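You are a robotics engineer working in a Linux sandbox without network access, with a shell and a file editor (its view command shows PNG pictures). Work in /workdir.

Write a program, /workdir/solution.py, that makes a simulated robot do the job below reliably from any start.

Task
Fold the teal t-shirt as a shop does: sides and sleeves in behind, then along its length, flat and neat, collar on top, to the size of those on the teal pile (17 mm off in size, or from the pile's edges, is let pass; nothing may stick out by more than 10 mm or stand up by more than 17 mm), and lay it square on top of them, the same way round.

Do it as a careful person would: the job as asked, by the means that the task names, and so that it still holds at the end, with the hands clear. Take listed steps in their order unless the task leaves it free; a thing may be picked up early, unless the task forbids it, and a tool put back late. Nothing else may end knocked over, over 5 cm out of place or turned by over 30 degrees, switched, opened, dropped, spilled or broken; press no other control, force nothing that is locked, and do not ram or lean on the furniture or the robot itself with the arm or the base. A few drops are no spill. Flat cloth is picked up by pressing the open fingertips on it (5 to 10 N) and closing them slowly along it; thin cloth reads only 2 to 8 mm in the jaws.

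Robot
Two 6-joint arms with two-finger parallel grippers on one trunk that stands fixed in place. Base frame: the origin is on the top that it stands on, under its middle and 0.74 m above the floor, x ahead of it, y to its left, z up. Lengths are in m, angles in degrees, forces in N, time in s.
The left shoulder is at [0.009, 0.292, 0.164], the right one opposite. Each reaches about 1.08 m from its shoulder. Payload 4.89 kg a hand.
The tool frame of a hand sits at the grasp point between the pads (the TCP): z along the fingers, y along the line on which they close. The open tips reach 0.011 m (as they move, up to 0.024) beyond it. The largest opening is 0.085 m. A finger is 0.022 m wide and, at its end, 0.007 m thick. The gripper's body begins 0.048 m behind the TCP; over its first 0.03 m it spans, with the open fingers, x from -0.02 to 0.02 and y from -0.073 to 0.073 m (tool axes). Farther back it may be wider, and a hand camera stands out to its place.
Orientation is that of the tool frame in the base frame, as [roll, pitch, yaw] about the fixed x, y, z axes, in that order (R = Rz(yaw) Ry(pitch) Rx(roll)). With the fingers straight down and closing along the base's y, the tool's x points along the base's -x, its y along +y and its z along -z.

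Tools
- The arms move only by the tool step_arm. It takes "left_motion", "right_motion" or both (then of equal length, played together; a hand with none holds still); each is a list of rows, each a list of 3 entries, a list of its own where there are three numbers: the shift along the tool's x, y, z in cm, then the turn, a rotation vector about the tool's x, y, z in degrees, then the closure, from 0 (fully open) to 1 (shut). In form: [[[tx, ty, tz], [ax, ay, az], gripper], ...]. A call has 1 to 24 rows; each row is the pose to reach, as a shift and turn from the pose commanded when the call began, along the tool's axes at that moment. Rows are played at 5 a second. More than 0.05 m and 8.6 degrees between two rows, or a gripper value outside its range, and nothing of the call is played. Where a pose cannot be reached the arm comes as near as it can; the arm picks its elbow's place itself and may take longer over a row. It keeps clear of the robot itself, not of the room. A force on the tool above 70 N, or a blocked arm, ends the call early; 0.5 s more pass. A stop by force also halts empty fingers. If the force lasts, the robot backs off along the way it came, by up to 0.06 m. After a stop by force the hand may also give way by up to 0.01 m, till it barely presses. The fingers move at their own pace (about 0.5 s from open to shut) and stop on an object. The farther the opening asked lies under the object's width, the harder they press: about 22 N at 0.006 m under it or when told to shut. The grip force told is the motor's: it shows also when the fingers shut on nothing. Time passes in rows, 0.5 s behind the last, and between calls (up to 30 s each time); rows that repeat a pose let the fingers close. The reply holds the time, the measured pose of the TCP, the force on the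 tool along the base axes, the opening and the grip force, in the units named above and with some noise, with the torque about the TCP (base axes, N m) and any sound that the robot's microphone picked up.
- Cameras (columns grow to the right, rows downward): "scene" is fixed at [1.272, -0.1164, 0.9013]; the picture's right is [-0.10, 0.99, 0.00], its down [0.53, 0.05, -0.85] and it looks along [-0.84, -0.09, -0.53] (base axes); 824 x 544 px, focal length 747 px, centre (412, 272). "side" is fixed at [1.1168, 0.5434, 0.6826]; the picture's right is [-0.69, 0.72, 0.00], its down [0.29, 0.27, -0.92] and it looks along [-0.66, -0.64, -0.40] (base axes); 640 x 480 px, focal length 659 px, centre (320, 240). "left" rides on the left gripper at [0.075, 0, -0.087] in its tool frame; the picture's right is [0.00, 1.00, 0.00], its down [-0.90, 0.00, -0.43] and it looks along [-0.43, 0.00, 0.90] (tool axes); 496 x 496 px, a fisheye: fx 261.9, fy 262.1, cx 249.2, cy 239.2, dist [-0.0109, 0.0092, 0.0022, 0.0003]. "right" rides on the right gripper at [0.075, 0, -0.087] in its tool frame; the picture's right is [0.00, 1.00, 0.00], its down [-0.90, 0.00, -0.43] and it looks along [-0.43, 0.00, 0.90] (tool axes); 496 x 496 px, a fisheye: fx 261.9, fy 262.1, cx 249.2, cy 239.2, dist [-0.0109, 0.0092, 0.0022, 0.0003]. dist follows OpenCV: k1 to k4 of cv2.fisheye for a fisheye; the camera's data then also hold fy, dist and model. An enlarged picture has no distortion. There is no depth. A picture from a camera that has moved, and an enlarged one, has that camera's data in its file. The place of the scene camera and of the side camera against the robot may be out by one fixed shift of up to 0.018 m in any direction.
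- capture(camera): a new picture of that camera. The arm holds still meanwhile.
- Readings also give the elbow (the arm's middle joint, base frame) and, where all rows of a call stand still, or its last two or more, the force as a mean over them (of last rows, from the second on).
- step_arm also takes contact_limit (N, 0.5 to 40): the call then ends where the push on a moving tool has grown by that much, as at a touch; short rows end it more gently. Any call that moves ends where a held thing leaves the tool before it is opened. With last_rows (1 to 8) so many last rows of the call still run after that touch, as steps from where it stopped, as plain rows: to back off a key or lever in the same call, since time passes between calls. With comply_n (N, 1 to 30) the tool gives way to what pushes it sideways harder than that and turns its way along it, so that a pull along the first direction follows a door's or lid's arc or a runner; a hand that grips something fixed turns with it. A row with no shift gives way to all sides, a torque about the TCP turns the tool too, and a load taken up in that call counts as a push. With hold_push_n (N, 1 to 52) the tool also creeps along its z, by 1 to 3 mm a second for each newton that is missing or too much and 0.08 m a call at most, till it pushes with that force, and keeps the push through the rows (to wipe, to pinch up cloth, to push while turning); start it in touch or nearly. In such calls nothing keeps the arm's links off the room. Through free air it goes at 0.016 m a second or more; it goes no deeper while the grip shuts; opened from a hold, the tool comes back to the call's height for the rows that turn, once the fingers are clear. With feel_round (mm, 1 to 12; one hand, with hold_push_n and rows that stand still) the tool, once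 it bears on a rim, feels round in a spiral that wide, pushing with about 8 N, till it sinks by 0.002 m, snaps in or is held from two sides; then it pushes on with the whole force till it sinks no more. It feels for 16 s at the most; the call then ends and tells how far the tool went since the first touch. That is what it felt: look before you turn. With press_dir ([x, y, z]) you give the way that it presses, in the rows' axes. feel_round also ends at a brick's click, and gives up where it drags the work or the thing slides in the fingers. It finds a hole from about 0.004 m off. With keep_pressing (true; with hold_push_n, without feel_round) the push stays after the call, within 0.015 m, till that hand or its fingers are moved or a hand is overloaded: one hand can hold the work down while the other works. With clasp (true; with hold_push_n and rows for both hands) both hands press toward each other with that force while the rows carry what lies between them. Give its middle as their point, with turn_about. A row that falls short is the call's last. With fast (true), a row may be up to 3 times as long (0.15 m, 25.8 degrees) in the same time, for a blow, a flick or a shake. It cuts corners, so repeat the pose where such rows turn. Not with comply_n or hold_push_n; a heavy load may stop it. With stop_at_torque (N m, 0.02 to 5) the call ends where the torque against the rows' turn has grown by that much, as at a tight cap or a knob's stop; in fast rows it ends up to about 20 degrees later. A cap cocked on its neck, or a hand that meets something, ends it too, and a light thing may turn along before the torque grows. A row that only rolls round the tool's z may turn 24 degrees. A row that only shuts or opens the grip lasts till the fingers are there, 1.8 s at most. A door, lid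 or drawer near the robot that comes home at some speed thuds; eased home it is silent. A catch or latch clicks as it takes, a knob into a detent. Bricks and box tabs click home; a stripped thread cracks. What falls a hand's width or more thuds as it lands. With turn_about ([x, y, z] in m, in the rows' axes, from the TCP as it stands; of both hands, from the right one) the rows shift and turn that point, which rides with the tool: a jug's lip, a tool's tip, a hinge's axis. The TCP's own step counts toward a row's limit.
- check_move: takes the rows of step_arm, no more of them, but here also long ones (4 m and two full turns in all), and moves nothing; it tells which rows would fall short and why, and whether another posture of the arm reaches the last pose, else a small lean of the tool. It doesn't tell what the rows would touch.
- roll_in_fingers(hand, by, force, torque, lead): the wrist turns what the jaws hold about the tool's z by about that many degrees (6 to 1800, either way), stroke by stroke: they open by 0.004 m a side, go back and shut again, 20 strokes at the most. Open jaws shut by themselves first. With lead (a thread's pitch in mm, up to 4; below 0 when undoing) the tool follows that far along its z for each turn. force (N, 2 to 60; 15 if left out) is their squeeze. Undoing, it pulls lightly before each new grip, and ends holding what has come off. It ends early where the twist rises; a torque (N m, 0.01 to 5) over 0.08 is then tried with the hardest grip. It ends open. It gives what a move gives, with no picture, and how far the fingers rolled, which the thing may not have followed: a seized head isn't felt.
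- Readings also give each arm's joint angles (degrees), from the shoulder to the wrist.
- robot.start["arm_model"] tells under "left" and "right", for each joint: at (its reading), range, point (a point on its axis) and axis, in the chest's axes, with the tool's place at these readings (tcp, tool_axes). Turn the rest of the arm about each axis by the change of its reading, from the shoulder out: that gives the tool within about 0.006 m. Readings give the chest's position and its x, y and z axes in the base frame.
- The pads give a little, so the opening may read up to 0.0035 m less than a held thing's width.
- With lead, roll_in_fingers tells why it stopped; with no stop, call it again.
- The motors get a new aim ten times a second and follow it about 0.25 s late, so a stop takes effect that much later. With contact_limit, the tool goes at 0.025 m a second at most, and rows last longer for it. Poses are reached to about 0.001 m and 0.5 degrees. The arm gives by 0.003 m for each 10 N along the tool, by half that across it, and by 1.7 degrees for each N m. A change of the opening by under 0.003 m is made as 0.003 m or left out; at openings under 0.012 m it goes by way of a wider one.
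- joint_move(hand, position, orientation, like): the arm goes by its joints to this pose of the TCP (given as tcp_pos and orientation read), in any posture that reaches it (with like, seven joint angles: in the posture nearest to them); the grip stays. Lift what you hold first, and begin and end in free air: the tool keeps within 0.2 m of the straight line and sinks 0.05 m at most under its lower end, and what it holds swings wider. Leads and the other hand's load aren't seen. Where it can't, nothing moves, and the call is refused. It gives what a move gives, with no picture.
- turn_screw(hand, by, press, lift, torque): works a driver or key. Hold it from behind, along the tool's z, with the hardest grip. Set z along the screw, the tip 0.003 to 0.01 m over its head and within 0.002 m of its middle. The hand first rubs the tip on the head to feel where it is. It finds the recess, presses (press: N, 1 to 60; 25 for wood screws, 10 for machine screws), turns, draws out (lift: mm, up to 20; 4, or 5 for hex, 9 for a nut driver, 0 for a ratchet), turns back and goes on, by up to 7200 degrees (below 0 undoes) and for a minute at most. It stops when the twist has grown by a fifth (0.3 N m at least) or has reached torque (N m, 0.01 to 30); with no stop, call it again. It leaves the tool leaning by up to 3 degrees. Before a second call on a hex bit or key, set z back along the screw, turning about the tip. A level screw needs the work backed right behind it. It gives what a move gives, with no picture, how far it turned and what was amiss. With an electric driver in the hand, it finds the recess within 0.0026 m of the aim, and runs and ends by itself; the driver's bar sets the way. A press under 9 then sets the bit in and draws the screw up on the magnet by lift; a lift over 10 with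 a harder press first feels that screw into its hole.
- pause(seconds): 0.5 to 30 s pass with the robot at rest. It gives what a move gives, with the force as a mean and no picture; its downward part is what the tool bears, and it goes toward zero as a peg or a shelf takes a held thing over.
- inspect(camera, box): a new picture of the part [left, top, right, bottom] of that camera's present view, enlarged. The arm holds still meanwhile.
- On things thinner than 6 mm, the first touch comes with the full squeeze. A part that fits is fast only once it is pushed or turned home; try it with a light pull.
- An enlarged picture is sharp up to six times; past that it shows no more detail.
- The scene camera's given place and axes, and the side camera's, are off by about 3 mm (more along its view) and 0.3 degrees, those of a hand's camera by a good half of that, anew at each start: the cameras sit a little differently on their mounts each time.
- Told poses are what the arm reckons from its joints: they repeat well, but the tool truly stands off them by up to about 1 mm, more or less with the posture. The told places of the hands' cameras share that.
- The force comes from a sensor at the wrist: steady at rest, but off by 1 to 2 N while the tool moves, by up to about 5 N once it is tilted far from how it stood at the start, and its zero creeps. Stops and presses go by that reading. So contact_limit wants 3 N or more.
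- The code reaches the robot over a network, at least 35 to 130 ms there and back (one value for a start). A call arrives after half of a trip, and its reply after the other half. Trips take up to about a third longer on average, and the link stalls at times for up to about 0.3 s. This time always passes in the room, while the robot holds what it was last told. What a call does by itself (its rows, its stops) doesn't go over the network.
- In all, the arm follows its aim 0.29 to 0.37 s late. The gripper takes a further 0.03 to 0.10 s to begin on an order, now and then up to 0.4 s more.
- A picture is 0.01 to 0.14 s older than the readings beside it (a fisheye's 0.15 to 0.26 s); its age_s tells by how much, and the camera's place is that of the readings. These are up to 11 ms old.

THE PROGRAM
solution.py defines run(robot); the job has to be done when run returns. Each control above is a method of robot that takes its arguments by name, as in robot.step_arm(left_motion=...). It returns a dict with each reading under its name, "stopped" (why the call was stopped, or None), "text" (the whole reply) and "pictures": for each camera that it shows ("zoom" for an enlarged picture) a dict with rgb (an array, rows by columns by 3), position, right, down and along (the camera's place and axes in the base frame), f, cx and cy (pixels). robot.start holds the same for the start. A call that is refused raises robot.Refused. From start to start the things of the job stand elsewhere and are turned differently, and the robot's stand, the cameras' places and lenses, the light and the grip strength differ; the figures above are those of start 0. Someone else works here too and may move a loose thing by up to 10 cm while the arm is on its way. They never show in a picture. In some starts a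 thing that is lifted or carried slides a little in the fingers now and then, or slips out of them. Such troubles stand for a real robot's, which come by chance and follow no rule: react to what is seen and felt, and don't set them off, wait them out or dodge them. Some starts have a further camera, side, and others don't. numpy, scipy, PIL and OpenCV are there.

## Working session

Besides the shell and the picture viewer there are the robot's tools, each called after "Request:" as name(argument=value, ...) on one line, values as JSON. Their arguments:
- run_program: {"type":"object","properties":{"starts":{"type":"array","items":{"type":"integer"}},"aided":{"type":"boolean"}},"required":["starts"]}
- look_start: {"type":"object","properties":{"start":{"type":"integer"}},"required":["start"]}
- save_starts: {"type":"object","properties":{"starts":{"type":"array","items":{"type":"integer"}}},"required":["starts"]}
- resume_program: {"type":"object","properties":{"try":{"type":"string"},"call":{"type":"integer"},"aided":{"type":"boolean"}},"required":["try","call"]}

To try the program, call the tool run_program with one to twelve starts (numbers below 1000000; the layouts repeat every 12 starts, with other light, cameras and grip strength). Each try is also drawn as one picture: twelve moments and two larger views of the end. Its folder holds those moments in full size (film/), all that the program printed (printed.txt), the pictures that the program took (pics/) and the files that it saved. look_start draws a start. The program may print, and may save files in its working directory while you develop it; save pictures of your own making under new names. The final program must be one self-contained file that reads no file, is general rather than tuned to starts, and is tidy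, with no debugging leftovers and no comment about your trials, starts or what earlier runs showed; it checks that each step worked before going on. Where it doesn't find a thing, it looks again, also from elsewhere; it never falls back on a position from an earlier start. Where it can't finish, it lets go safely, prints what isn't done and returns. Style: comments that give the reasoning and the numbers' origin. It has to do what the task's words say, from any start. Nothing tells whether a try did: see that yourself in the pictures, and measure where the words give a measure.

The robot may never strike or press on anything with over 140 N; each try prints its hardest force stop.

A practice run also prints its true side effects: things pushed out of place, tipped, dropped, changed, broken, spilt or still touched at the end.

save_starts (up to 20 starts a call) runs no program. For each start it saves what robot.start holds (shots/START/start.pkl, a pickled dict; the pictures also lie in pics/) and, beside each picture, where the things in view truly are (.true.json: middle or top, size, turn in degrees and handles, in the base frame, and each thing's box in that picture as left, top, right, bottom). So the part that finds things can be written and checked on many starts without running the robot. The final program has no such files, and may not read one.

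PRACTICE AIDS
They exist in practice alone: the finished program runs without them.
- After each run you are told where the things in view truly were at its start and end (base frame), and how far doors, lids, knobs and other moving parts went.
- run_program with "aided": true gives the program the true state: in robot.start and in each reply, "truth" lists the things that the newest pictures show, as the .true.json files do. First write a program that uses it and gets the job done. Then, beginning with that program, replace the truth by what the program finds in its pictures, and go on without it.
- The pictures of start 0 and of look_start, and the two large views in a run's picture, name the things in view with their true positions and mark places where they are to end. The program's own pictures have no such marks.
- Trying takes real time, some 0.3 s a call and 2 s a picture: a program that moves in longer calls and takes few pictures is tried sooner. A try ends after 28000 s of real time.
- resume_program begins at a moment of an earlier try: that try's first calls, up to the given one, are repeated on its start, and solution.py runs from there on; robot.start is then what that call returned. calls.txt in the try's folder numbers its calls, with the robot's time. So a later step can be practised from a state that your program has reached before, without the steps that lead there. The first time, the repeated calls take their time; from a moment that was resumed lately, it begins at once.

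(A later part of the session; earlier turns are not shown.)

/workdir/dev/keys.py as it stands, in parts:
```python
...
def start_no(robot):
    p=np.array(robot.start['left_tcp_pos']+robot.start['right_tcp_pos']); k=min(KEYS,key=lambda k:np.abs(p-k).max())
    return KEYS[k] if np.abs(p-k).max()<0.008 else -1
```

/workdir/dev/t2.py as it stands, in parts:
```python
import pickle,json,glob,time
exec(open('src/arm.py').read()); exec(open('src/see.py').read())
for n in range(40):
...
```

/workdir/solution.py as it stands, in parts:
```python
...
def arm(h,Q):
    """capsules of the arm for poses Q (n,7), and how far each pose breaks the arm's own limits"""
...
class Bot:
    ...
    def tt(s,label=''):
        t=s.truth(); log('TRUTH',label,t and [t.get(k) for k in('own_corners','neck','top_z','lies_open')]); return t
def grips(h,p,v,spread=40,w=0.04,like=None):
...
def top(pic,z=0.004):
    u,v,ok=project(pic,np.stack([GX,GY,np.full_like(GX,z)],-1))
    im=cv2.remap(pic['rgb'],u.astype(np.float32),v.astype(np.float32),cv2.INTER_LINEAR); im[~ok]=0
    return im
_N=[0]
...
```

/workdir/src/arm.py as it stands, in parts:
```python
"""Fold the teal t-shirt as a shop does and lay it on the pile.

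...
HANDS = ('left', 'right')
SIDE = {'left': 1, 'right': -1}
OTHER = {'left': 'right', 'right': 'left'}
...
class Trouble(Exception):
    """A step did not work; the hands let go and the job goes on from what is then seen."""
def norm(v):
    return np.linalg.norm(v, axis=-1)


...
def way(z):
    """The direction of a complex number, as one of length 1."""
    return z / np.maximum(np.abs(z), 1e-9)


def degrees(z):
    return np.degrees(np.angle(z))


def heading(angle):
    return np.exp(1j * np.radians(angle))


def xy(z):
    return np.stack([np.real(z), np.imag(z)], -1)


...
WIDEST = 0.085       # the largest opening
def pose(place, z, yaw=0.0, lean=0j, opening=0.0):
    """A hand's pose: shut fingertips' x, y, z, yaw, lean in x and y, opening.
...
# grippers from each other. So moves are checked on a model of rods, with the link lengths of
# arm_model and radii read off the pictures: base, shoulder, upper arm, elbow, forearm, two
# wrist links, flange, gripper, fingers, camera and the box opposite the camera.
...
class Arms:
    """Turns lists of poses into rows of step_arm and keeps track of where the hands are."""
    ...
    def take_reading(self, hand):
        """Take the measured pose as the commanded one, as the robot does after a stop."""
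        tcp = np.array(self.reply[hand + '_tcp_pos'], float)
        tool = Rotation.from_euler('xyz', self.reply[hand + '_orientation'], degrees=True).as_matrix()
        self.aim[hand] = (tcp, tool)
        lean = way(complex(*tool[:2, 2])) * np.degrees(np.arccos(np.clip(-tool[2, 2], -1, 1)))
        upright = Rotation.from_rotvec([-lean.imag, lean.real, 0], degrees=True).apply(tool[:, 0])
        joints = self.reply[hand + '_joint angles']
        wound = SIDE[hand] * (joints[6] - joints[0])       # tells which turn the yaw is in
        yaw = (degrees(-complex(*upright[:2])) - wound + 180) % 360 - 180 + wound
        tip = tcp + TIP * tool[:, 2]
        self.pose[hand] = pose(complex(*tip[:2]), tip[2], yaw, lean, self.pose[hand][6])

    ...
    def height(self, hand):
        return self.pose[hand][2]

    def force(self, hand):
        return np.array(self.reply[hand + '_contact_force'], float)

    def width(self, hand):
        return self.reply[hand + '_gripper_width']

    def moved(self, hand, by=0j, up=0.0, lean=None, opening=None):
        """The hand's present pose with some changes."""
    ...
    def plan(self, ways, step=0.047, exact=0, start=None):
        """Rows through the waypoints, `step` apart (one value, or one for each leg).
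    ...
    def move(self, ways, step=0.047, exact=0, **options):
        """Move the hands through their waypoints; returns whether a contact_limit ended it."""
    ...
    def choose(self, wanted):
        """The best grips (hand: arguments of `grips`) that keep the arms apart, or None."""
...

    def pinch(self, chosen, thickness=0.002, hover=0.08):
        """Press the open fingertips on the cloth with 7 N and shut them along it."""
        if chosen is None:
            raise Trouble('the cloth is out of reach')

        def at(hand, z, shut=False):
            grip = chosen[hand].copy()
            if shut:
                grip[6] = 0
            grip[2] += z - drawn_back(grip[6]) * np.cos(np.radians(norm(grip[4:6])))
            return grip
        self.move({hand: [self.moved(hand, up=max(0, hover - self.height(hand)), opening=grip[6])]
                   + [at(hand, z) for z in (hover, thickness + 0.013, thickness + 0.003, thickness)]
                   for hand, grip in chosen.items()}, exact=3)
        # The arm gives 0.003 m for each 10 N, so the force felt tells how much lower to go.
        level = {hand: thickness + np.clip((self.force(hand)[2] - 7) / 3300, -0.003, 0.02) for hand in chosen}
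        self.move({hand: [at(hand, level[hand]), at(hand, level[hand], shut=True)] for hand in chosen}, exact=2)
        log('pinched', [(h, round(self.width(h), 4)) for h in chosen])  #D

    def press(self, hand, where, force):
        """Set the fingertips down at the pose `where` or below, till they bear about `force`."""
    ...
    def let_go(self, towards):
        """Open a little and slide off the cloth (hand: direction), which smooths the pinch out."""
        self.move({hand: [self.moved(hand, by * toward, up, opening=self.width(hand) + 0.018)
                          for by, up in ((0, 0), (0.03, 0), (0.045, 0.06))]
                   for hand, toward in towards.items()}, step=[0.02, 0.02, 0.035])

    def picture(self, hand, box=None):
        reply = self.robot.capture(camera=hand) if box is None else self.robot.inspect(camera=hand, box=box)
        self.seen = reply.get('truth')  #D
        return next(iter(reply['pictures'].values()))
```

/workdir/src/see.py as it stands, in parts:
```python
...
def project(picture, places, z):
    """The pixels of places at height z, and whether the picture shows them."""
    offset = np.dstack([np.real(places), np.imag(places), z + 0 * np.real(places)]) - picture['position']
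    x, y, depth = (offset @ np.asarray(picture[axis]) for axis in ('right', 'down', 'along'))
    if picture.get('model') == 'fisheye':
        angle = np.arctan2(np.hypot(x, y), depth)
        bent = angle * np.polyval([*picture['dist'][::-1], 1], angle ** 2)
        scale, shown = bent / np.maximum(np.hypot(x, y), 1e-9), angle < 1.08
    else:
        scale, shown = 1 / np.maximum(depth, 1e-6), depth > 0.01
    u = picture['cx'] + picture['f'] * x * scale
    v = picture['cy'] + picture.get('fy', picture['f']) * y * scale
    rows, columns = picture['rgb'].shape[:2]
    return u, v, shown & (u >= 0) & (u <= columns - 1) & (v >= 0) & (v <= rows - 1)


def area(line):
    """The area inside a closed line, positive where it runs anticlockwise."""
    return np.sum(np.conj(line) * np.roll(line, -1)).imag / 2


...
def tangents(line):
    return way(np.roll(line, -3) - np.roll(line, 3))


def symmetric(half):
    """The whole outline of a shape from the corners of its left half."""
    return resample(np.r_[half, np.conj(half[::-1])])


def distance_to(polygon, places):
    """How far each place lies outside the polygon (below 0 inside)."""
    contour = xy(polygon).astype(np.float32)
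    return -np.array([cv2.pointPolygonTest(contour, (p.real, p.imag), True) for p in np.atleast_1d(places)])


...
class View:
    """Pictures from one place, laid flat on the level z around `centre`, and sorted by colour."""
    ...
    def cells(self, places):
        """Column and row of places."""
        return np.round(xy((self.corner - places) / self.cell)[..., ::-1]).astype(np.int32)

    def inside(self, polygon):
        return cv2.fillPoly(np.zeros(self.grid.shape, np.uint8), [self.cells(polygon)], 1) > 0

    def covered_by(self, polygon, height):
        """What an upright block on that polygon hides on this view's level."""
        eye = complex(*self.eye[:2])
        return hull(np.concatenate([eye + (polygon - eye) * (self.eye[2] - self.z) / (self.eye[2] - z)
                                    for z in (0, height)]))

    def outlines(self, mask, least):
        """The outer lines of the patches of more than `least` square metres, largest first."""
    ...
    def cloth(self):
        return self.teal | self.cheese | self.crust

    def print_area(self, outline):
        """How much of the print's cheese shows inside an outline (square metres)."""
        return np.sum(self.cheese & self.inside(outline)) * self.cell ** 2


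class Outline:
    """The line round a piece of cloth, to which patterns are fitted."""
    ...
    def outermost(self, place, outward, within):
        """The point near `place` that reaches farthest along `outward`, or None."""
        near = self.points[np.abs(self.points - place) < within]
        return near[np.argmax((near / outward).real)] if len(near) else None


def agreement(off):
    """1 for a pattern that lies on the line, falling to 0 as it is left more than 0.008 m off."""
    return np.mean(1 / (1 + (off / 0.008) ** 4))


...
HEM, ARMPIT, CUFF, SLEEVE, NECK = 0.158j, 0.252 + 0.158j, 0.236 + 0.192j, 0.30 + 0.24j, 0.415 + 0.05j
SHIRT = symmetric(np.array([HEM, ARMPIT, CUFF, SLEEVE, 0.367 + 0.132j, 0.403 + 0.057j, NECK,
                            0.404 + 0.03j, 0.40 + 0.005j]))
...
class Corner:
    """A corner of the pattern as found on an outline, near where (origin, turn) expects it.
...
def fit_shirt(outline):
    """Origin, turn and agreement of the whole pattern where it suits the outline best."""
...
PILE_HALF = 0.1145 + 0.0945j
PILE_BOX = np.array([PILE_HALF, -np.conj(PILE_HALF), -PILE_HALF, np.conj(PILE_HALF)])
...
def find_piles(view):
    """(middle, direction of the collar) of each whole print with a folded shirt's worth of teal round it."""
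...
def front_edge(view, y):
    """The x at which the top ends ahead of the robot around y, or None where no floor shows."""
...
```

```bash
cd /workdir; python3 - <<'E'
s=open('src/arm.py').read()
s=s.replace('''            grip = chosen[hand].copy()
            if shut:
                grip[6] = 0
''','''            grip = chosen[hand].copy()
            if shut:        # the hand follows the outer finger in, so the inner one does not drag the cloth
                grip += pose(inward[hand] * grip[6] / 2 * V.get('scoop', 1), 0, opening=-grip[6])
''').replace('''    def pinch(self, chosen, thickness=0.002, hover=0.08):
        """Press the open fingertips on the cloth with 7 N and shut them along it."""
        if chosen is None:
            raise Trouble('the cloth is out of reach')
''','''    def pinch(self, wanted, thickness=0.002, hover=0.08):
        """Press the open fingertips on the cloth with 7 N and shut them along it."""
        chosen = self.choose(wanted)
        if chosen is None:
            raise Trouble('the cloth is out of reach')
        inward = {hand: way(wanted[hand][0] - complex(*grip[:2])) for hand, grip in chosen.items()}
''')
open('src/arm.py','w').write(s)
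E
cat > src/job.py <<'E'
# ---------------------------------------------------------------- the job

PILE_TOP = 0.042     # two shirts of 0.021 m
WIDTH, LENGTH = 0.187, 0.224      # of the packet aimed at
STRIP = symmetric(np.array([0.5j * WIDTH, 0.385 + 0.5j * WIDTH, 0.403 + 0.057j, NECK, 0.404 + 0.03j, 0.40 + 0.005j]))
PACKET = symmetric(np.array([0.5j * WIDTH, LENGTH - 0.03 + 0.5j * WIDTH, LENGTH + 0.05j, LENGTH - 0.015 + 0.005j]))


def own(hand, corner):
    """That corner of the pattern on this hand's side, with the collar towards the robot."""
    return corner if hand == 'right' else np.conj(corner)


def bite(place, inward, depth=0.022, like=0.0):
    """A grip on an edge: one finger `depth` in on the cloth, the other 0.008 m off it on the top.

    Deeper bites gather a bunch that stays in the cloth.
    """
    return place + depth * inward, inward, depth + 0.008, like


def parked(hand):
    return pose(0.42 + 0.5j * SIDE[hand], 0.3, opening=0.04)


class Job:
    def __init__(self, robot):
        self.arms = Arms(robot)
        self.pile = None            # its middle and the direction of its collar
        self.front = 0.56           # the top's front edge, or as much of a deeper top as is used
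        self.shirt_at = None        # where to look for the shirt first

    # ------------------------------------------------------------ looking

    def look(self, centre, half, z=0.003, holder=None, height=0.38):
        """A view of the top around `centre` from straight above; the other arm goes out of the way."""
        arms = self.arms
        if holder:
            hand = OTHER[holder]
        else:       # near the middle the hand that is farther in looks, so that the arms do not cross
            hand = min(HANDS, key=lambda h: arms.place(h).real - 1.5 * SIDE[h] * centre.imag)
        # The camera sits 0.075 m on the robot's side of the fingers.
        above = pose(np.clip(centre.real, 0.2, 0.42) + 0.08 + 1j * centre.imag, height, opening=0.04)
        rise = {h: arms.moved(h, up=max(0, 0.14 - arms.height(h))) for h in HANDS}
        ways = {hand: [rise[hand], above]}
        if not holder and abs(arms.place(OTHER[hand]) - parked(OTHER[hand])[:2] @ [1, 1j]) > 0.02:
            middle = (rise[OTHER[hand]] + parked(OTHER[hand])) / 2
            ways = {hand: [rise[hand], rise[hand] + pose(0j, 0.05), above],
                    OTHER[hand]: [rise[OTHER[hand]], middle, parked(OTHER[hand])]}
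        arms.move(ways)
        wide = arms.picture(hand)
        u, v, _ = project(wide, centre + PILE_BOX / PILE_HALF.real * 0 + np.array(
            [half, -half, np.conj(half), -np.conj(half)]), z)
        last = wide['rgb'].shape[0] - 1
        box = [int(np.clip(edge, 0, last)) for edge in (u.min(), v.min(), u.max(), v.max())]
        self.pictures = [wide, arms.picture(hand, box)]
        return View(self.pictures, z, centre, half + 0.06 + 0.1j)

    def survey(self):
        """Look over the whole top from both hands; returns their wide pictures."""
        arms = self.arms
        arms.move({hand: [arms.moved(hand, up=max(0, 0.2 - arms.height(hand))),
                          pose(0.4 + 0.34j * SIDE[hand], 0.38, opening=0.04)] for hand in HANDS})
        return [arms.picture(hand) for hand in HANDS]

    def pile_box(self, margin=0.0):
        middle, turn = self.pile
        return middle + turn * (PILE_BOX + margin * (np.sign(PILE_BOX.real) + 1j * np.sign(PILE_BOX.imag)))

    def look_at_pile(self):
        """Measure the pile closely; someone may have moved it by 0.1 m since it was last seen."""
        for shift in (0, 0.08, -0.1j, 0.1j):
            self.look(self.pile[0] + shift, 0.16 + 0.16j, PILE_TOP, height=0.3)
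            if self.update_pile(self.pictures):
                log_pile(self)  #D
                return
        raise Trouble('the pile is not to be seen')

    def update_pile(self, pictures):
        seen = find_piles(View(pictures, PILE_TOP - 0.003, self.pile[0], 0.24 + 0.24j))
        seen = [pile for pile in seen if abs(pile[0] - self.pile[0]) < 0.14]
        if seen:
            self.pile = min(seen, key=lambda pile: abs(pile[0] - self.pile[0]))
        return bool(seen)

    def get_bearings(self):
        """Find the pile, the top's front edge and the shirt."""
        pictures = self.survey()
        for place in (None, 0.3 + 0j, 0.3 + 0.62j, 0.3 - 0.62j):
            if place is not None:
                self.look(place, 0.25 + 0.25j)
                pictures.append(self.pictures[0])
            piles = [pile for picture in pictures
                     for pile in find_piles(View([picture], PILE_TOP - 0.003, 0.35 + 0j, 0.35 + 0.9j, 0.002))]
            if piles:
                break
        else:
            raise Trouble('no pile was found')
        self.pile = piles[0]
        views = [View([picture], 0.0, 0.35 + 0j, 0.35 + 0.9j, 0.002) for picture in pictures]
        self.front = min([0.56] + [edge for edge in (front_edge(view, 0) for view in views) if edge])
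        self.locate_shirt(views)
        log('bearings', self.pile, self.front, self.shirt_at, self.work_y())  #D

    def shirt_outlines(self, view):
        """The outlines of cloth in the view, without the pile (its lower shirt stands out a little)."""
        pile = view.inside(view.covered_by(self.pile_box(0.015), PILE_TOP))
        return view.outlines(view.cloth() & ~pile, 0.008)

    def locate_shirt(self, views):
        lines = [line for view in views for line in self.shirt_outlines(view)]
        if not lines:
            raise Trouble('the shirt is not to be seen')
        self.shirt_at = max(lines, key=area).mean()

    def look_at_shirt(self, z=0.003, half=0.25 + 0.27j, holder=None, height=0.38):
        """The view and the outline of the shirt, which is searched for if it has gone."""
        for again in (False, True, True):
            if again:
                self.locate_shirt([View([picture], 0.0, 0.35 + 0j, 0.35 + 0.9j, 0.002) for picture in self.survey()])
            view = self.look(self.shirt_at, half, z, holder, height)
            self.update_pile(self.pictures[:1])
            lines = self.shirt_outlines(view)
            if lines:
                line = min(lines, key=lambda line: abs(line.mean() - self.shirt_at))
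                log_view(self, view, line)  #D
                if holder or abs(line.mean() - self.shirt_at) < 0.15:
                    return view, Outline(line)
            elif holder:
                break
        raise Trouble('the shirt is not where it should be')

    def work_y(self):
        """The y nearest the middle at which the spread shirt clears the pile by a finger's room."""
        hem = self.front - 0.02
        room = np.r_[hem - SHIRT[::8], hem + SLEEVE.imag * np.array([1j, -1j])]
        box = self.pile_box()
        return next((y for y in np.arange(0, 0.2, 0.01) * -np.sign(self.pile[0].imag)
                     if distance_to(box, room + 1j * y).min() > 0.045), -0.2 * np.sign(self.pile[0].imag))

    # ------------------------------------------------------------ spreading the shirt

    def take_loose_corner(self, outline):
        """Pinch a corner that sticks out of the heap, clear of the pile; returns the hand."""
        centre = outline.points.mean()
        corners = outline.corners() + [(place, way(centre - place), 180) for place in outline.points[::25]]
        corners = [corner for corner in corners if corner[0].real < self.front - 0.015
                   and distance_to(self.pile_box(), corner[0])[0] > 0.07 and abs(corner[0]) > 0.1]
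        corners.sort(key=lambda corner: corner[2] / 2000 - abs(corner[0] - centre) + self.chance())
        for place, inward, _ in corners:
            for hand in sorted(HANDS, key=lambda h: -SIDE[h] * place.imag):
                self.arms.move({OTHER[hand]: parked(OTHER[hand])})
                grip = {hand: bite(place, inward)}
                if self.arms.choose(grip):
                    self.arms.pinch(grip, hover=0.13)
                    return hand
        raise Trouble('no corner of the shirt can be reached')

    def chance(self):
        return 0.0

    def take_far_end(self, holder):
        """Hang the shirt from one hand, lay its tail down and pinch the very end with the other.

        What hangs lowest is the corner farthest from the first: a sleeve's tip or a hem corner.
        """
        arms, hand, side = self.arms, OTHER[holder], SIDE[holder]
        tail = 0.36 + 1j * (self.work_y() - 0.16 * side)
        # No two corners are more than 0.5 m apart, so at 0.56 m the shirt hangs free. Going down
        # as fast as along lays it out without dragging.
        hung = pose(tail, 0.56)
        arms.move({holder: [arms.moved(holder, up=0.25), hung, hung, hung],
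                   hand: [parked(hand), pose(tail + 0.06 - 0.36j * side, 0.3, opening=0.04)]})
        arms.move({holder: [pose(tail + 0.02j * side, 0.5), pose(tail + 0.1j * side, 0.44),
                            pose(tail + 0.38j * side, 0.18, lean=-20j * side)]}, step=[0.03, 0.04, 0.047])
        self.shirt_at = tail - 0.03 + 0.05j * side
        _, outline = self.look_at_shirt(half=0.17 + 0.2j, holder=holder, height=0.3)
        line = outline.points
        i = np.argmax(np.abs(line - arms.place(holder)))
        inward = way(way(line[(i + 14) % len(line)] - line[i]) + way(line[i - 14] - line[i])
                     + 0.3 * way(line.mean() - line[i]))
        arms.pinch({hand: bite(line[i], inward)})

    def pair(self, x, z, span, lean=0.0):
        """Poses for both hands side by side over the work place."""
        return {hand: pose(x + 1j * (self.y + SIDE[hand] * span / 2), z, lean=complex(lean)) for hand in HANDS}

    def follow(self, *pairs, **options):
        self.arms.move({hand: [pair[hand] for pair in pairs] for hand in HANDS}, **options)

    def hang_taut(self):
        """Lift the shirt with both hands and spread them till it is just taut; returns their span."""
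        arms, self.y = self.arms, self.work_y()
        span = min(0.4, norm(arms.pose['left'][:3] - arms.pose['right'][:3]))
        self.follow({hand: arms.moved(hand, up=0.05) for hand in HANDS}, self.pair(0.36, 0.4, span))

        def pull():
            return (arms.force('right') - arms.force('left'))[1]
        slack = pull()
        while span < 0.5:
            span += 0.02
            self.follow(self.pair(0.36, 0.4, span))
            if pull() - slack > 2:      # the two readings part by about 4 N for 0.015 m of stretch
                log('taut', span, pull() - slack)  #D
                return span - (pull() - slack) / 270 - V.get('slack', 0.004)
        raise Trouble('a hand has lost the shirt')

    def lay_outwards(self):
        """Lay the shirt down with the hands going away from the robot; they keep hold."""
        span, end = self.hang_taut(), self.front - 0.035
        start = max(0.22, end - 0.31)
        self.follow(*[self.pair(start, 0.37, span)] * 4)
        self.follow(self.pair(start + 0.02, 0.29, span, -10), self.pair(end, 0.012, span, -20), step=[0.03, 0.04])
        self.shirt_at = end - 0.17 + 1j * self.y

    def lay_by_sleeves(self):
        """Lay the shirt, held by both sleeves, on its face with the collar towards the robot."""
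        span, hem = self.hang_taut(), self.front - 0.02
        start = hem + 0.035             # so it is dragged a little at the end, which pulls it smooth
        self.follow(*[self.pair(start + 0.01, 0.39, span, -20)] * 4)
        self.follow(self.pair(start - 0.015, 0.325, span, -20), self.pair(hem - 0.292, 0.011, span, -25),
                    step=[0.025, 0.035])
        self.arms.let_go({hand: 1j * SIDE[hand] for hand in HANDS})
        self.shirt_at = hem - 0.21 + 1j * self.y

    def take_sleeves(self, keeper):
        """From a hold on two far corners, get each sleeve's tip into its own hand.

        Held by a sleeve and the opposite hem corner, the shirt lies down folded once, with the
        other sleeve flat on the robot's side. If its print is down, the held sleeve is in the
        right hand for the job. `keeper` is a hand known to hold a sleeve, or None.
        """
        arms = self.arms
        for _ in range(5):
            self.lay_outwards()
            held = {hand: arms.place(hand) for hand in HANDS}
            arms.let_go({hand: 1j * SIDE[hand] for hand in HANDS if hand != keeper})
            if keeper:
                arms.move({keeper: arms.moved(keeper, lean=-10 - 30j * SIDE[keeper])})
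            view, outline = self.look_at_shirt(holder=keeper, height=0.34)

            def expected(left, right, corner):
                turn = way((held['right'] - held['left']) / (right - left))
                origin = (held['left'] + held['right'] - turn * (left + right)) / 2
                return Corner(outline, corner, origin, turn, 0.09)

            def again(hand, inward):
                return bite(outline.outermost(held[hand], -inward, 0.06) or held[hand], inward)
            sleeves = {'left': expected(np.conj(SLEEVE), HEM, SLEEVE),
                       'right': expected(np.conj(HEM), SLEEVE, np.conj(SLEEVE))}
            hems = {hand: expected(SLEEVE, np.conj(SLEEVE), np.conj(own(hand, HEM))) for hand in HANDS}
            hand = keeper or max(HANDS, key=lambda h: sleeves[h].score)
            free, sleeve, printed = OTHER[hand], sleeves[hand], view.print_area(outline.points)
            log('diagonal', keeper, [c.score for c in (*sleeves.values(), *hems.values())], printed * 1e4)  #D
            if min(hem.score for hem in hems.values()) > max(0.7, sleeve.score - 0.1):      # held by both sleeves
                grips = {free: bite(hems[free].place, hems[free].inward)}
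                arms.pinch(grips if keeper else {**grips, hand: again(hand, -1j * SIDE[hand])})
            elif sleeve.score > 0.65 and printed < 2e-4:
                grips = {free: bite(sleeve.place, sleeve.inward)}
                arms.pinch(grips if keeper else {**grips, hand: again(hand, heading(-110 * SIDE[hand]))})
                return
            else:
                if keeper:
                    arms.let_go({keeper: 1j * SIDE[keeper]})
                if sleeve.score <= 0.65:
                    raise Trouble('no sleeve came to lie flat')
                arms.move({free: [arms.moved(free, up=0.05), parked(free)]})       # print up: the sleeves must change hands
                arms.pinch({hand: bite(sleeve.place, sleeve.inward)})
                self.take_far_end(hand)
            keeper = hand
        raise Trouble('the sleeves could not be told apart')

    def spread(self):
        """Get the shirt flat on its face, collar towards the robot; returns its origin and turn."""
        arms = self.arms
        for _ in range(5):
            view, outline = self.look_at_shirt()
            origin, turn, fit = fit_shirt(outline)
            tips, hems, necks = ({hand: Corner(outline, own(hand, corner), origin, turn, 0.05) for hand in HANDS}
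                                 for corner in (SLEEVE, HEM, NECK))
            good = [hand for hand in HANDS if tips[hand].score > 0.8]
            face_down = fit > 0.5 and abs(degrees(-turn)) < 35 and view.print_area(outline.points) < 2e-4
            log('lie', fit, degrees(-turn), face_down, [[c.score for c in d.values()] for d in (tips, hems, necks)], area(outline.points) / area(SHIRT))  #D
            if face_down and len(good) == 2:
                if (min(corner.score for corner in (*hems.values(), *necks.values())) > 0.7
                        and area(outline.points) > 0.9 * area(SHIRT)):
                    origin = np.mean([corner.place for corner in hems.values()])
                    return origin, way(np.mean([corner.place for corner in necks.values()]) - origin), outline
                arms.pinch({hand: bite(tips[hand].place, -1j * turn * -SIDE[hand]) for hand in HANDS})
            elif face_down and good and hems[OTHER[good[0]]].score > 0.5:
                keeper, hem = good[0], hems[OTHER[good[0]]]
                arms.pinch({keeper: bite(tips[keeper].place, tips[keeper].inward),
                            OTHER[keeper]: bite(hem.place, hem.inward)})
                self.take_sleeves(keeper)
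            else:
                self.take_far_end(self.take_loose_corner(outline))
                self.take_sleeves(None)
            self.lay_by_sleeves()
        raise Trouble('the shirt did not come to lie flat')

    # ------------------------------------------------------------ folding

    def roll_over(self, goals, clearance, level):
        """Draw the held edges to their goals low over the shirt, and let go at height `level`.

        Kept low, the flap stays taut and the fold rolls along; from a high arc it falls in pleats.
        """
        arms = self.arms
        shift = {hand: goal - arms.place(hand) for hand, goal in goals.items()}
        arms.move({hand: [arms.moved(hand, part * by, up) for part, up in (
            (min(0.2, clearance / abs(by)), clearance), (0.75, clearance + 0.7 * level), (1, level))]
            for hand, by in shift.items()}, step=0.028)
        arms.let_go({hand: way(by) for hand, by in shift.items()})

    def fold_sides(self, origin, turn, outline):
        """Fold each side in with its sleeve; returns the origin, turn and outline of the strip."""
        for _ in range(4):
            for hand in HANDS:
                outward = turn * own(hand, 1j)
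                tip, hem = (Corner(outline, own(hand, corner), origin, turn, 0.035) for corner in (SLEEVE, HEM))
                spots = {}
                if tip.score > 0.6:
                    spots[hand] = bite(tip.place, -outward, 0.018)
                if hem.score > 0.4:     # a finger's half width up from the hem
                    spots[OTHER[hand]] = bite(hem.place + 0.013 * turn, -outward, 0.018)
                if spots:
                    break
            else:
                break
            self.arms.pinch(spots, hover=0.06)
            self.roll_over({h: spot[0] - 2 * outward * (((spot[0] - origin) / outward).real - WIDTH / 2 - 0.004)
                            for h, spot in spots.items()}, 0.03, 0.008)
            _, outline = self.look_at_shirt()
            log_edges('side', outline, origin, turn)  #D
        origin, turn, off = outline.fit(STRIP, tangents(STRIP), origin, turn)
        log('strip', agreement(off), off.max(), distance_to(origin + turn * STRIP, outline.points).max())  #D
        if distance_to(origin + turn * STRIP, outline.points).max() > 0.03:
            raise Trouble('the sides are not folded in neatly')
        return origin, turn, outline

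    def fold_length(self, origin, turn, outline):
        """Fold the collar end over the hem; returns the fold's middle and the collar's direction."""
        local = (outline.points - origin) / turn
        collar = local.real.max()
        spots, goals = {}, {}
        for hand in HANDS:
            across = own(hand, 0.075j)
            shoulder = local.real[np.abs(local.imag - across.imag) < 0.004].max()
            spots[hand] = (origin + turn * (shoulder - 0.022 + across), -turn, 0.036, -90.0 * SIDE[hand])
            # The fold's roll, 0.028 m thick, takes up 0.016 m more than a sharp crease would.
            goals[hand] = spots[hand][0] - turn * (2 * LENGTH + 0.016 - 2 * (collar - shoulder + 0.022))
        self.arms.pinch(spots, 0.004)
        self.roll_over(goals, V.get('clear', 0.06), 0.016)
        return origin + turn * (collar - LENGTH - 0.016), -turn

    def look_at_packet(self, fold, turn, z=0.015):
        """The folded shirt's fold, direction and outline, from the two sides and the fold."""
        self.shirt_at = fold + turn * LENGTH / 2
        _, outline = self.look_at_shirt(z, 0.16 + 0.16j, height=0.3)
        plain = PACKET.real < LENGTH - 0.06
        fold, turn, off = outline.fit(PACKET[plain], tangents(PACKET)[plain],
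                                      outline.points.mean() - turn * PACKET.mean(), turn)
        log_edges('packet', outline, fold, turn)  #D
        return fold, turn, outline

    # ------------------------------------------------------------ onto the pile

    def slide(self, start, shift, angle, height, force):
        """Press both open fingertips on a folded thing and slide and turn it over the smooth top."""
        hand = 'left' if (start + shift / 2).imag > 0 else 'right'
        self.arms.move({OTHER[hand]: parked(OTHER[hand])})
        self.arms.press(hand, pose(start, height, -angle / 2 - 20 * SIDE[hand], opening=WIDEST), force)
        self.arms.move({hand: self.arms.moved(hand) + pose(shift, 0, angle)}, step=0.03, exact=1)
        self.arms.move({hand: self.arms.moved(hand, up=0.08)})

    def holds(self, fold, turn):
        """Where each hand holds the packet, in the packet's own measure."""
        back = 0.075 if V.get('hold') == 'B' else V.get('back', 0.07)
        across = 0.072j * np.sign(turn.real)
        return {hand: LENGTH - back + SIDE[hand] * across for hand in HANDS}

    def laying(self, middle, turn):
        """Waypoints that lay the hanging packet on a pile there, fold first."""
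        fold = middle - turn * (LENGTH / 2)
        ways = {}
        for hand, hold in self.holds(fold, turn).items():
            yaw = degrees(turn * np.sign(turn.real)) - (0 if V.get('hold') == 'B' else 90 * SIDE[hand])
            ways[hand] = [pose(fold + turn * (along + 1j * hold.imag), PILE_TOP + up, yaw) for along, up in (
                (-0.008, hold.real + 0.05), (-0.005, hold.real + 0.005), (0.6 * hold.real, 0.55 * hold.real), (hold.real, 0.008))]
        return ways

    def can_lay(self, middle, turn):
        ways = self.laying(middle, turn)
        rows, worst = self.arms.plan(ways, start={hand: ways[hand][0] + pose(0j, 0.1) for hand in HANDS})
        return worst < 0.002 and max(norm(rows[hand][:, 4:6]).max() for hand in HANDS) < 30

    def carry(self, fold, turn):
        arms = self.arms
        holds = self.holds(fold, turn)
        square = degrees(turn * np.sign(turn.real))
        if V.get('hold') == 'B':
            arms.pinch({hand: (fold + turn * hold, -1j * turn * np.sign(hold.imag), 0.04, square) for hand, hold in holds.items()}, 0.006)
        else:
            arms.pinch({hand: (fold + turn * hold, -turn, LENGTH - hold.real - 0.008, square - 90 * SIDE[hand]) for hand, hold in holds.items()}, 0.006)
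        arms.move({hand: [arms.moved(hand, -turn * hold.real * part, hold.real * up) for part, up in ((0.15, 0.4), (0.6, 0.9), (1, 1.6))]
                   for hand, hold in holds.items()}, step=0.03)
        ways = self.laying(*self.pile)
        arms.move({hand: [points[0]] * 4 for hand, points in ways.items()}, step=0.035)
        shots(self, arms.pose['left'][:3] / 2 + arms.pose['right'][:3] / 2 - [0, 0, 0.1])  #D
        arms.move({hand: points[1:] for hand, points in ways.items()}, step=0.02)
        arms.let_go({hand: 1j * self.pile[1] * np.sign(hold.imag) if V.get('hold') == 'B' else self.pile[1] for hand, hold in holds.items()})

    def place(self, fold, turn):
        fold, turn, _ = self.look_at_packet(fold, turn)
        shots(self, (*xy(fold + turn * 0.11), 0.02))  #D
        home = self.pile
        shifts = sorted((x - 1j * y * np.sign(home[0].imag) for x in np.arange(0, 0.13, 0.03) for y in np.arange(0, 0.46, 0.05)), key=abs)
        shift = next((s for s in shifts if (self.pile_box() + s).real.max() < self.front and self.can_lay(home[0] + s, home[1])), None)
        log('shift', shift)  #D
        if shift is None:
            raise Trouble('the pile is out of reach')
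        box = self.pile_box() + shift
        stage = next(p for p in 0.34 - 1j * np.arange(0, 0.4, 0.01) * np.sign(home[0].imag) if distance_to(box, p)[0] > 0.17)
        middle = fold + turn * LENGTH / 2
        self.slide(middle, stage - middle, degrees(home[1] / turn), 0.022, 4)
        for _ in range(3):
            if abs(home[0] + shift - self.pile[0]) < 0.02:
                break
            self.slide(self.pile[0], home[0] + shift - self.pile[0], degrees(home[1] / self.pile[1]), PILE_TOP + 0.006, 5)
            self.pile = (home[0] + shift, home[1])
            self.look_at_pile()
        fold, turn, _ = self.look_at_packet(stage - home[1] * LENGTH / 2, home[1])
        self.look_at_pile()
        self.carry(fold, turn)
        view = self.look(self.pile[0], 0.16 + 0.16j, PILE_TOP + 0.012, height=0.3)
        log_view(self, view, view.outlines(view.cloth(), 0.01)[0]); log_pile(self)  #D
        log_edges('placed', Outline(view.outlines(view.cloth(), 0.01)[0]), self.pile[0] - self.pile[1] * PILE_HALF.real, self.pile[1])  #D
        shots(self, (*xy(self.pile[0]), 0.05))  #D

    def recover(self):
        """Let go of everything and lift the hands clear."""
        arms = self.arms
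        for _ in range(2):
            try:
                arms.move({hand: [arms.moved(hand, opening=0.04),
                                  arms.moved(hand, up=max(0, 0.16 - arms.height(hand)), opening=0.04)] for hand in HANDS})
                return
            except Trouble:
                continue

    def run(self):
        self.get_bearings()
        for _ in range(V.get('tries', 3)):
            try:
                self.place(*self.fold_length(*self.fold_sides(*self.spread())))
                return
            except Trouble as trouble:
                log('TROUBLE', trouble)  #D
                self.recover()


def run(robot):
    debug_start(robot)  #D
    Job(robot).run()
E
cat > dev/debug.py <<'E'
import time, traceback
V={}; _N=[0,time.time()]
def _f(x):
    if isinstance(x,(complex,np.complexfloating)): return '%.3f%+.3fj'%(x.real,x.imag)
    if isinstance(x,(float,np.floating)): return '%.3f'%x if abs(x)<10 else '%.1f'%x
    if isinstance(x,(list,tuple,np.ndarray)): return '('+' '.join(map(_f,x))+')'
    return str(x)
def log(*a):
    with open('log.txt','a') as o: o.write(' '.join(map(_f,a))+'\n')
def log_step(s,aims,missed):
    R=s.reply; _N.append(0); del _N[3:]
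    log('  step',len(next(iter(aims.values()))),'t',R['clock'],'real',round(time.time()-_N[1]),R['stopped'] or '','err',missed,*[(h[0],R[h+'_tcp_pos'],np.round(s.force(h),1).tolist().__repr__(),'%.4f'%s.width(h)) for h in aims])
    if missed>0.01 or R['stopped']: log('TEXT',[l[:200] for l in R['text'].split('\n') if 'short' in l])
def truth(job,name='teal t-shirt'):
    return [t for t in (getattr(job.arms,'seen',None) or []) if t['name']==name]
def log_view(job,view,line):
    im=np.ascontiguousarray(view.rgb[:,:,::-1]); _N[0]+=1
    cv2.polylines(im,[view.cells(line)],True,(0,255,255),1)
    for t in truth(job):
        log('TRUTH view',_N[0],'t',job.arms.reply['clock'],t['own_corners'],t['neck'],'top',t['top_z'],'open',t['lies_open'],'rect',[abs(complex(*t['corners'][k][:2])-complex(*t['corners'][k+1][:2])) for k in(0,1)])
        for k,p in enumerate(t['own_corners']+[t['neck']]): cv2.putText(im,str(k),tuple(map(int,view.cells(np.array([complex(*p[:2])]))[0]+[-5,5])),0,0.5,(0,0,255),2)
    if not truth(job): log('view',_N[0],'t',job.arms.reply['clock'])
    cv2.imwrite('v%02d.jpg'%_N[0],im,[cv2.IMWRITE_JPEG_QUALITY,92])
def log_pile(job):
    log('pile',job.pile[0],degrees(job.pile[1]),[(t['centre'],t['yaw']+90) for t in truth(job,'folded teal t-shirt')])
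def log_edges(name,outline,o,r):
    L=(outline.points-o)/r; out=[]
    for s in np.arange(0.02,L.real.max()-0.03,0.04):
        k=np.abs(L.real-s)<0.004
        if k.any(): out.append('%d/%d'%(L.imag[k].min()*1e3,L.imag[k].max()*1e3))
    ends=['%d/%d'%(L.real[k].min()*1e3,L.real[k].max()*1e3) for t in(-0.08,-0.05,0,0.05,0.08) for k in[np.abs(L.imag-t)<0.004] if k.any()]
    log('EDGES',name,o,degrees(r),'sides',*out,'ends',*ends)
def shots(job,c,r=0.17):
    for cam,pic in _CAMS.items():
        u,v,_=project(pic,np.array([complex(c[0],c[1])]),c[2]); u,v=u.item(),v.item(); k=r*pic['f']/norm(np.array(c)-pic['position']); H,W=pic['rgb'].shape[:2]
        box=[int(max(0,u-k)),int(max(0,v-k*0.8)),int(min(W-1,u+k)),int(min(H-1,v+k*0.8))]
        if box[2]-box[0]>40 and box[3]-box[1]>40:
            p=job.arms.picture(cam,box); _N[0]+=1; cv2.imwrite('s%02d.jpg'%_N[0],p['rgb'][:,:,::-1])
    for t in truth(job): log('TRUTH shot',_N[0],'top',t['top_z'])
_CAMS={}
def debug_start(robot):
    for c in('scene','side'):
        if c in robot.start.get('pictures',{}): _CAMS[c]=robot.start['pictures'][c]
    V.update(variants(robot)); log('V',V)
_run=run
def run(robot):
    try: _run(robot)
    except Exception: log(traceback.format_exc())
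E
cat dev/keys.py | cut -c1-200; cat > dev/var.py <<'E'
def variants(robot):
    try: n=start_no(robot)
    except Exception: n=0
    return dict(n=n,tries=2,scoop=[1,0][n%2],hold='AB'[(n//2)%2],clear=[0.05,0.08,0.12][n%3])
E
cat > dev/build.sh <<'E'
cd /workdir; cat src/arm.py src/see.py src/job.py dev/keys.py dev/debug.py dev/var.py $1 > solution.py
E
sh dev/build.sh
```

```text
KEYS={(0.56, 0.08, 0.34, 0.58, -0.46, 0.35): 0, (0.47, 0.08, 0.35, 0.56, -0.37, 0.29): 1, (0.46, 0.1, 0.36, 0.54, -0.32, 0.32): 2, (0.38, -0.06, 0.33, 0.38, -0.48, 0.37): 3, (0.53, 0.59, 0.3, 0.39, 0.
def start_no(robot):
    p=np.array(robot.start['left_tcp_pos']+robot.start['right_tcp_pos']); k=min(KEYS,key=lambda k:np.abs(p-k).max())
    return KEYS[k] if np.abs(p-k).max()<0.008 else -1
```

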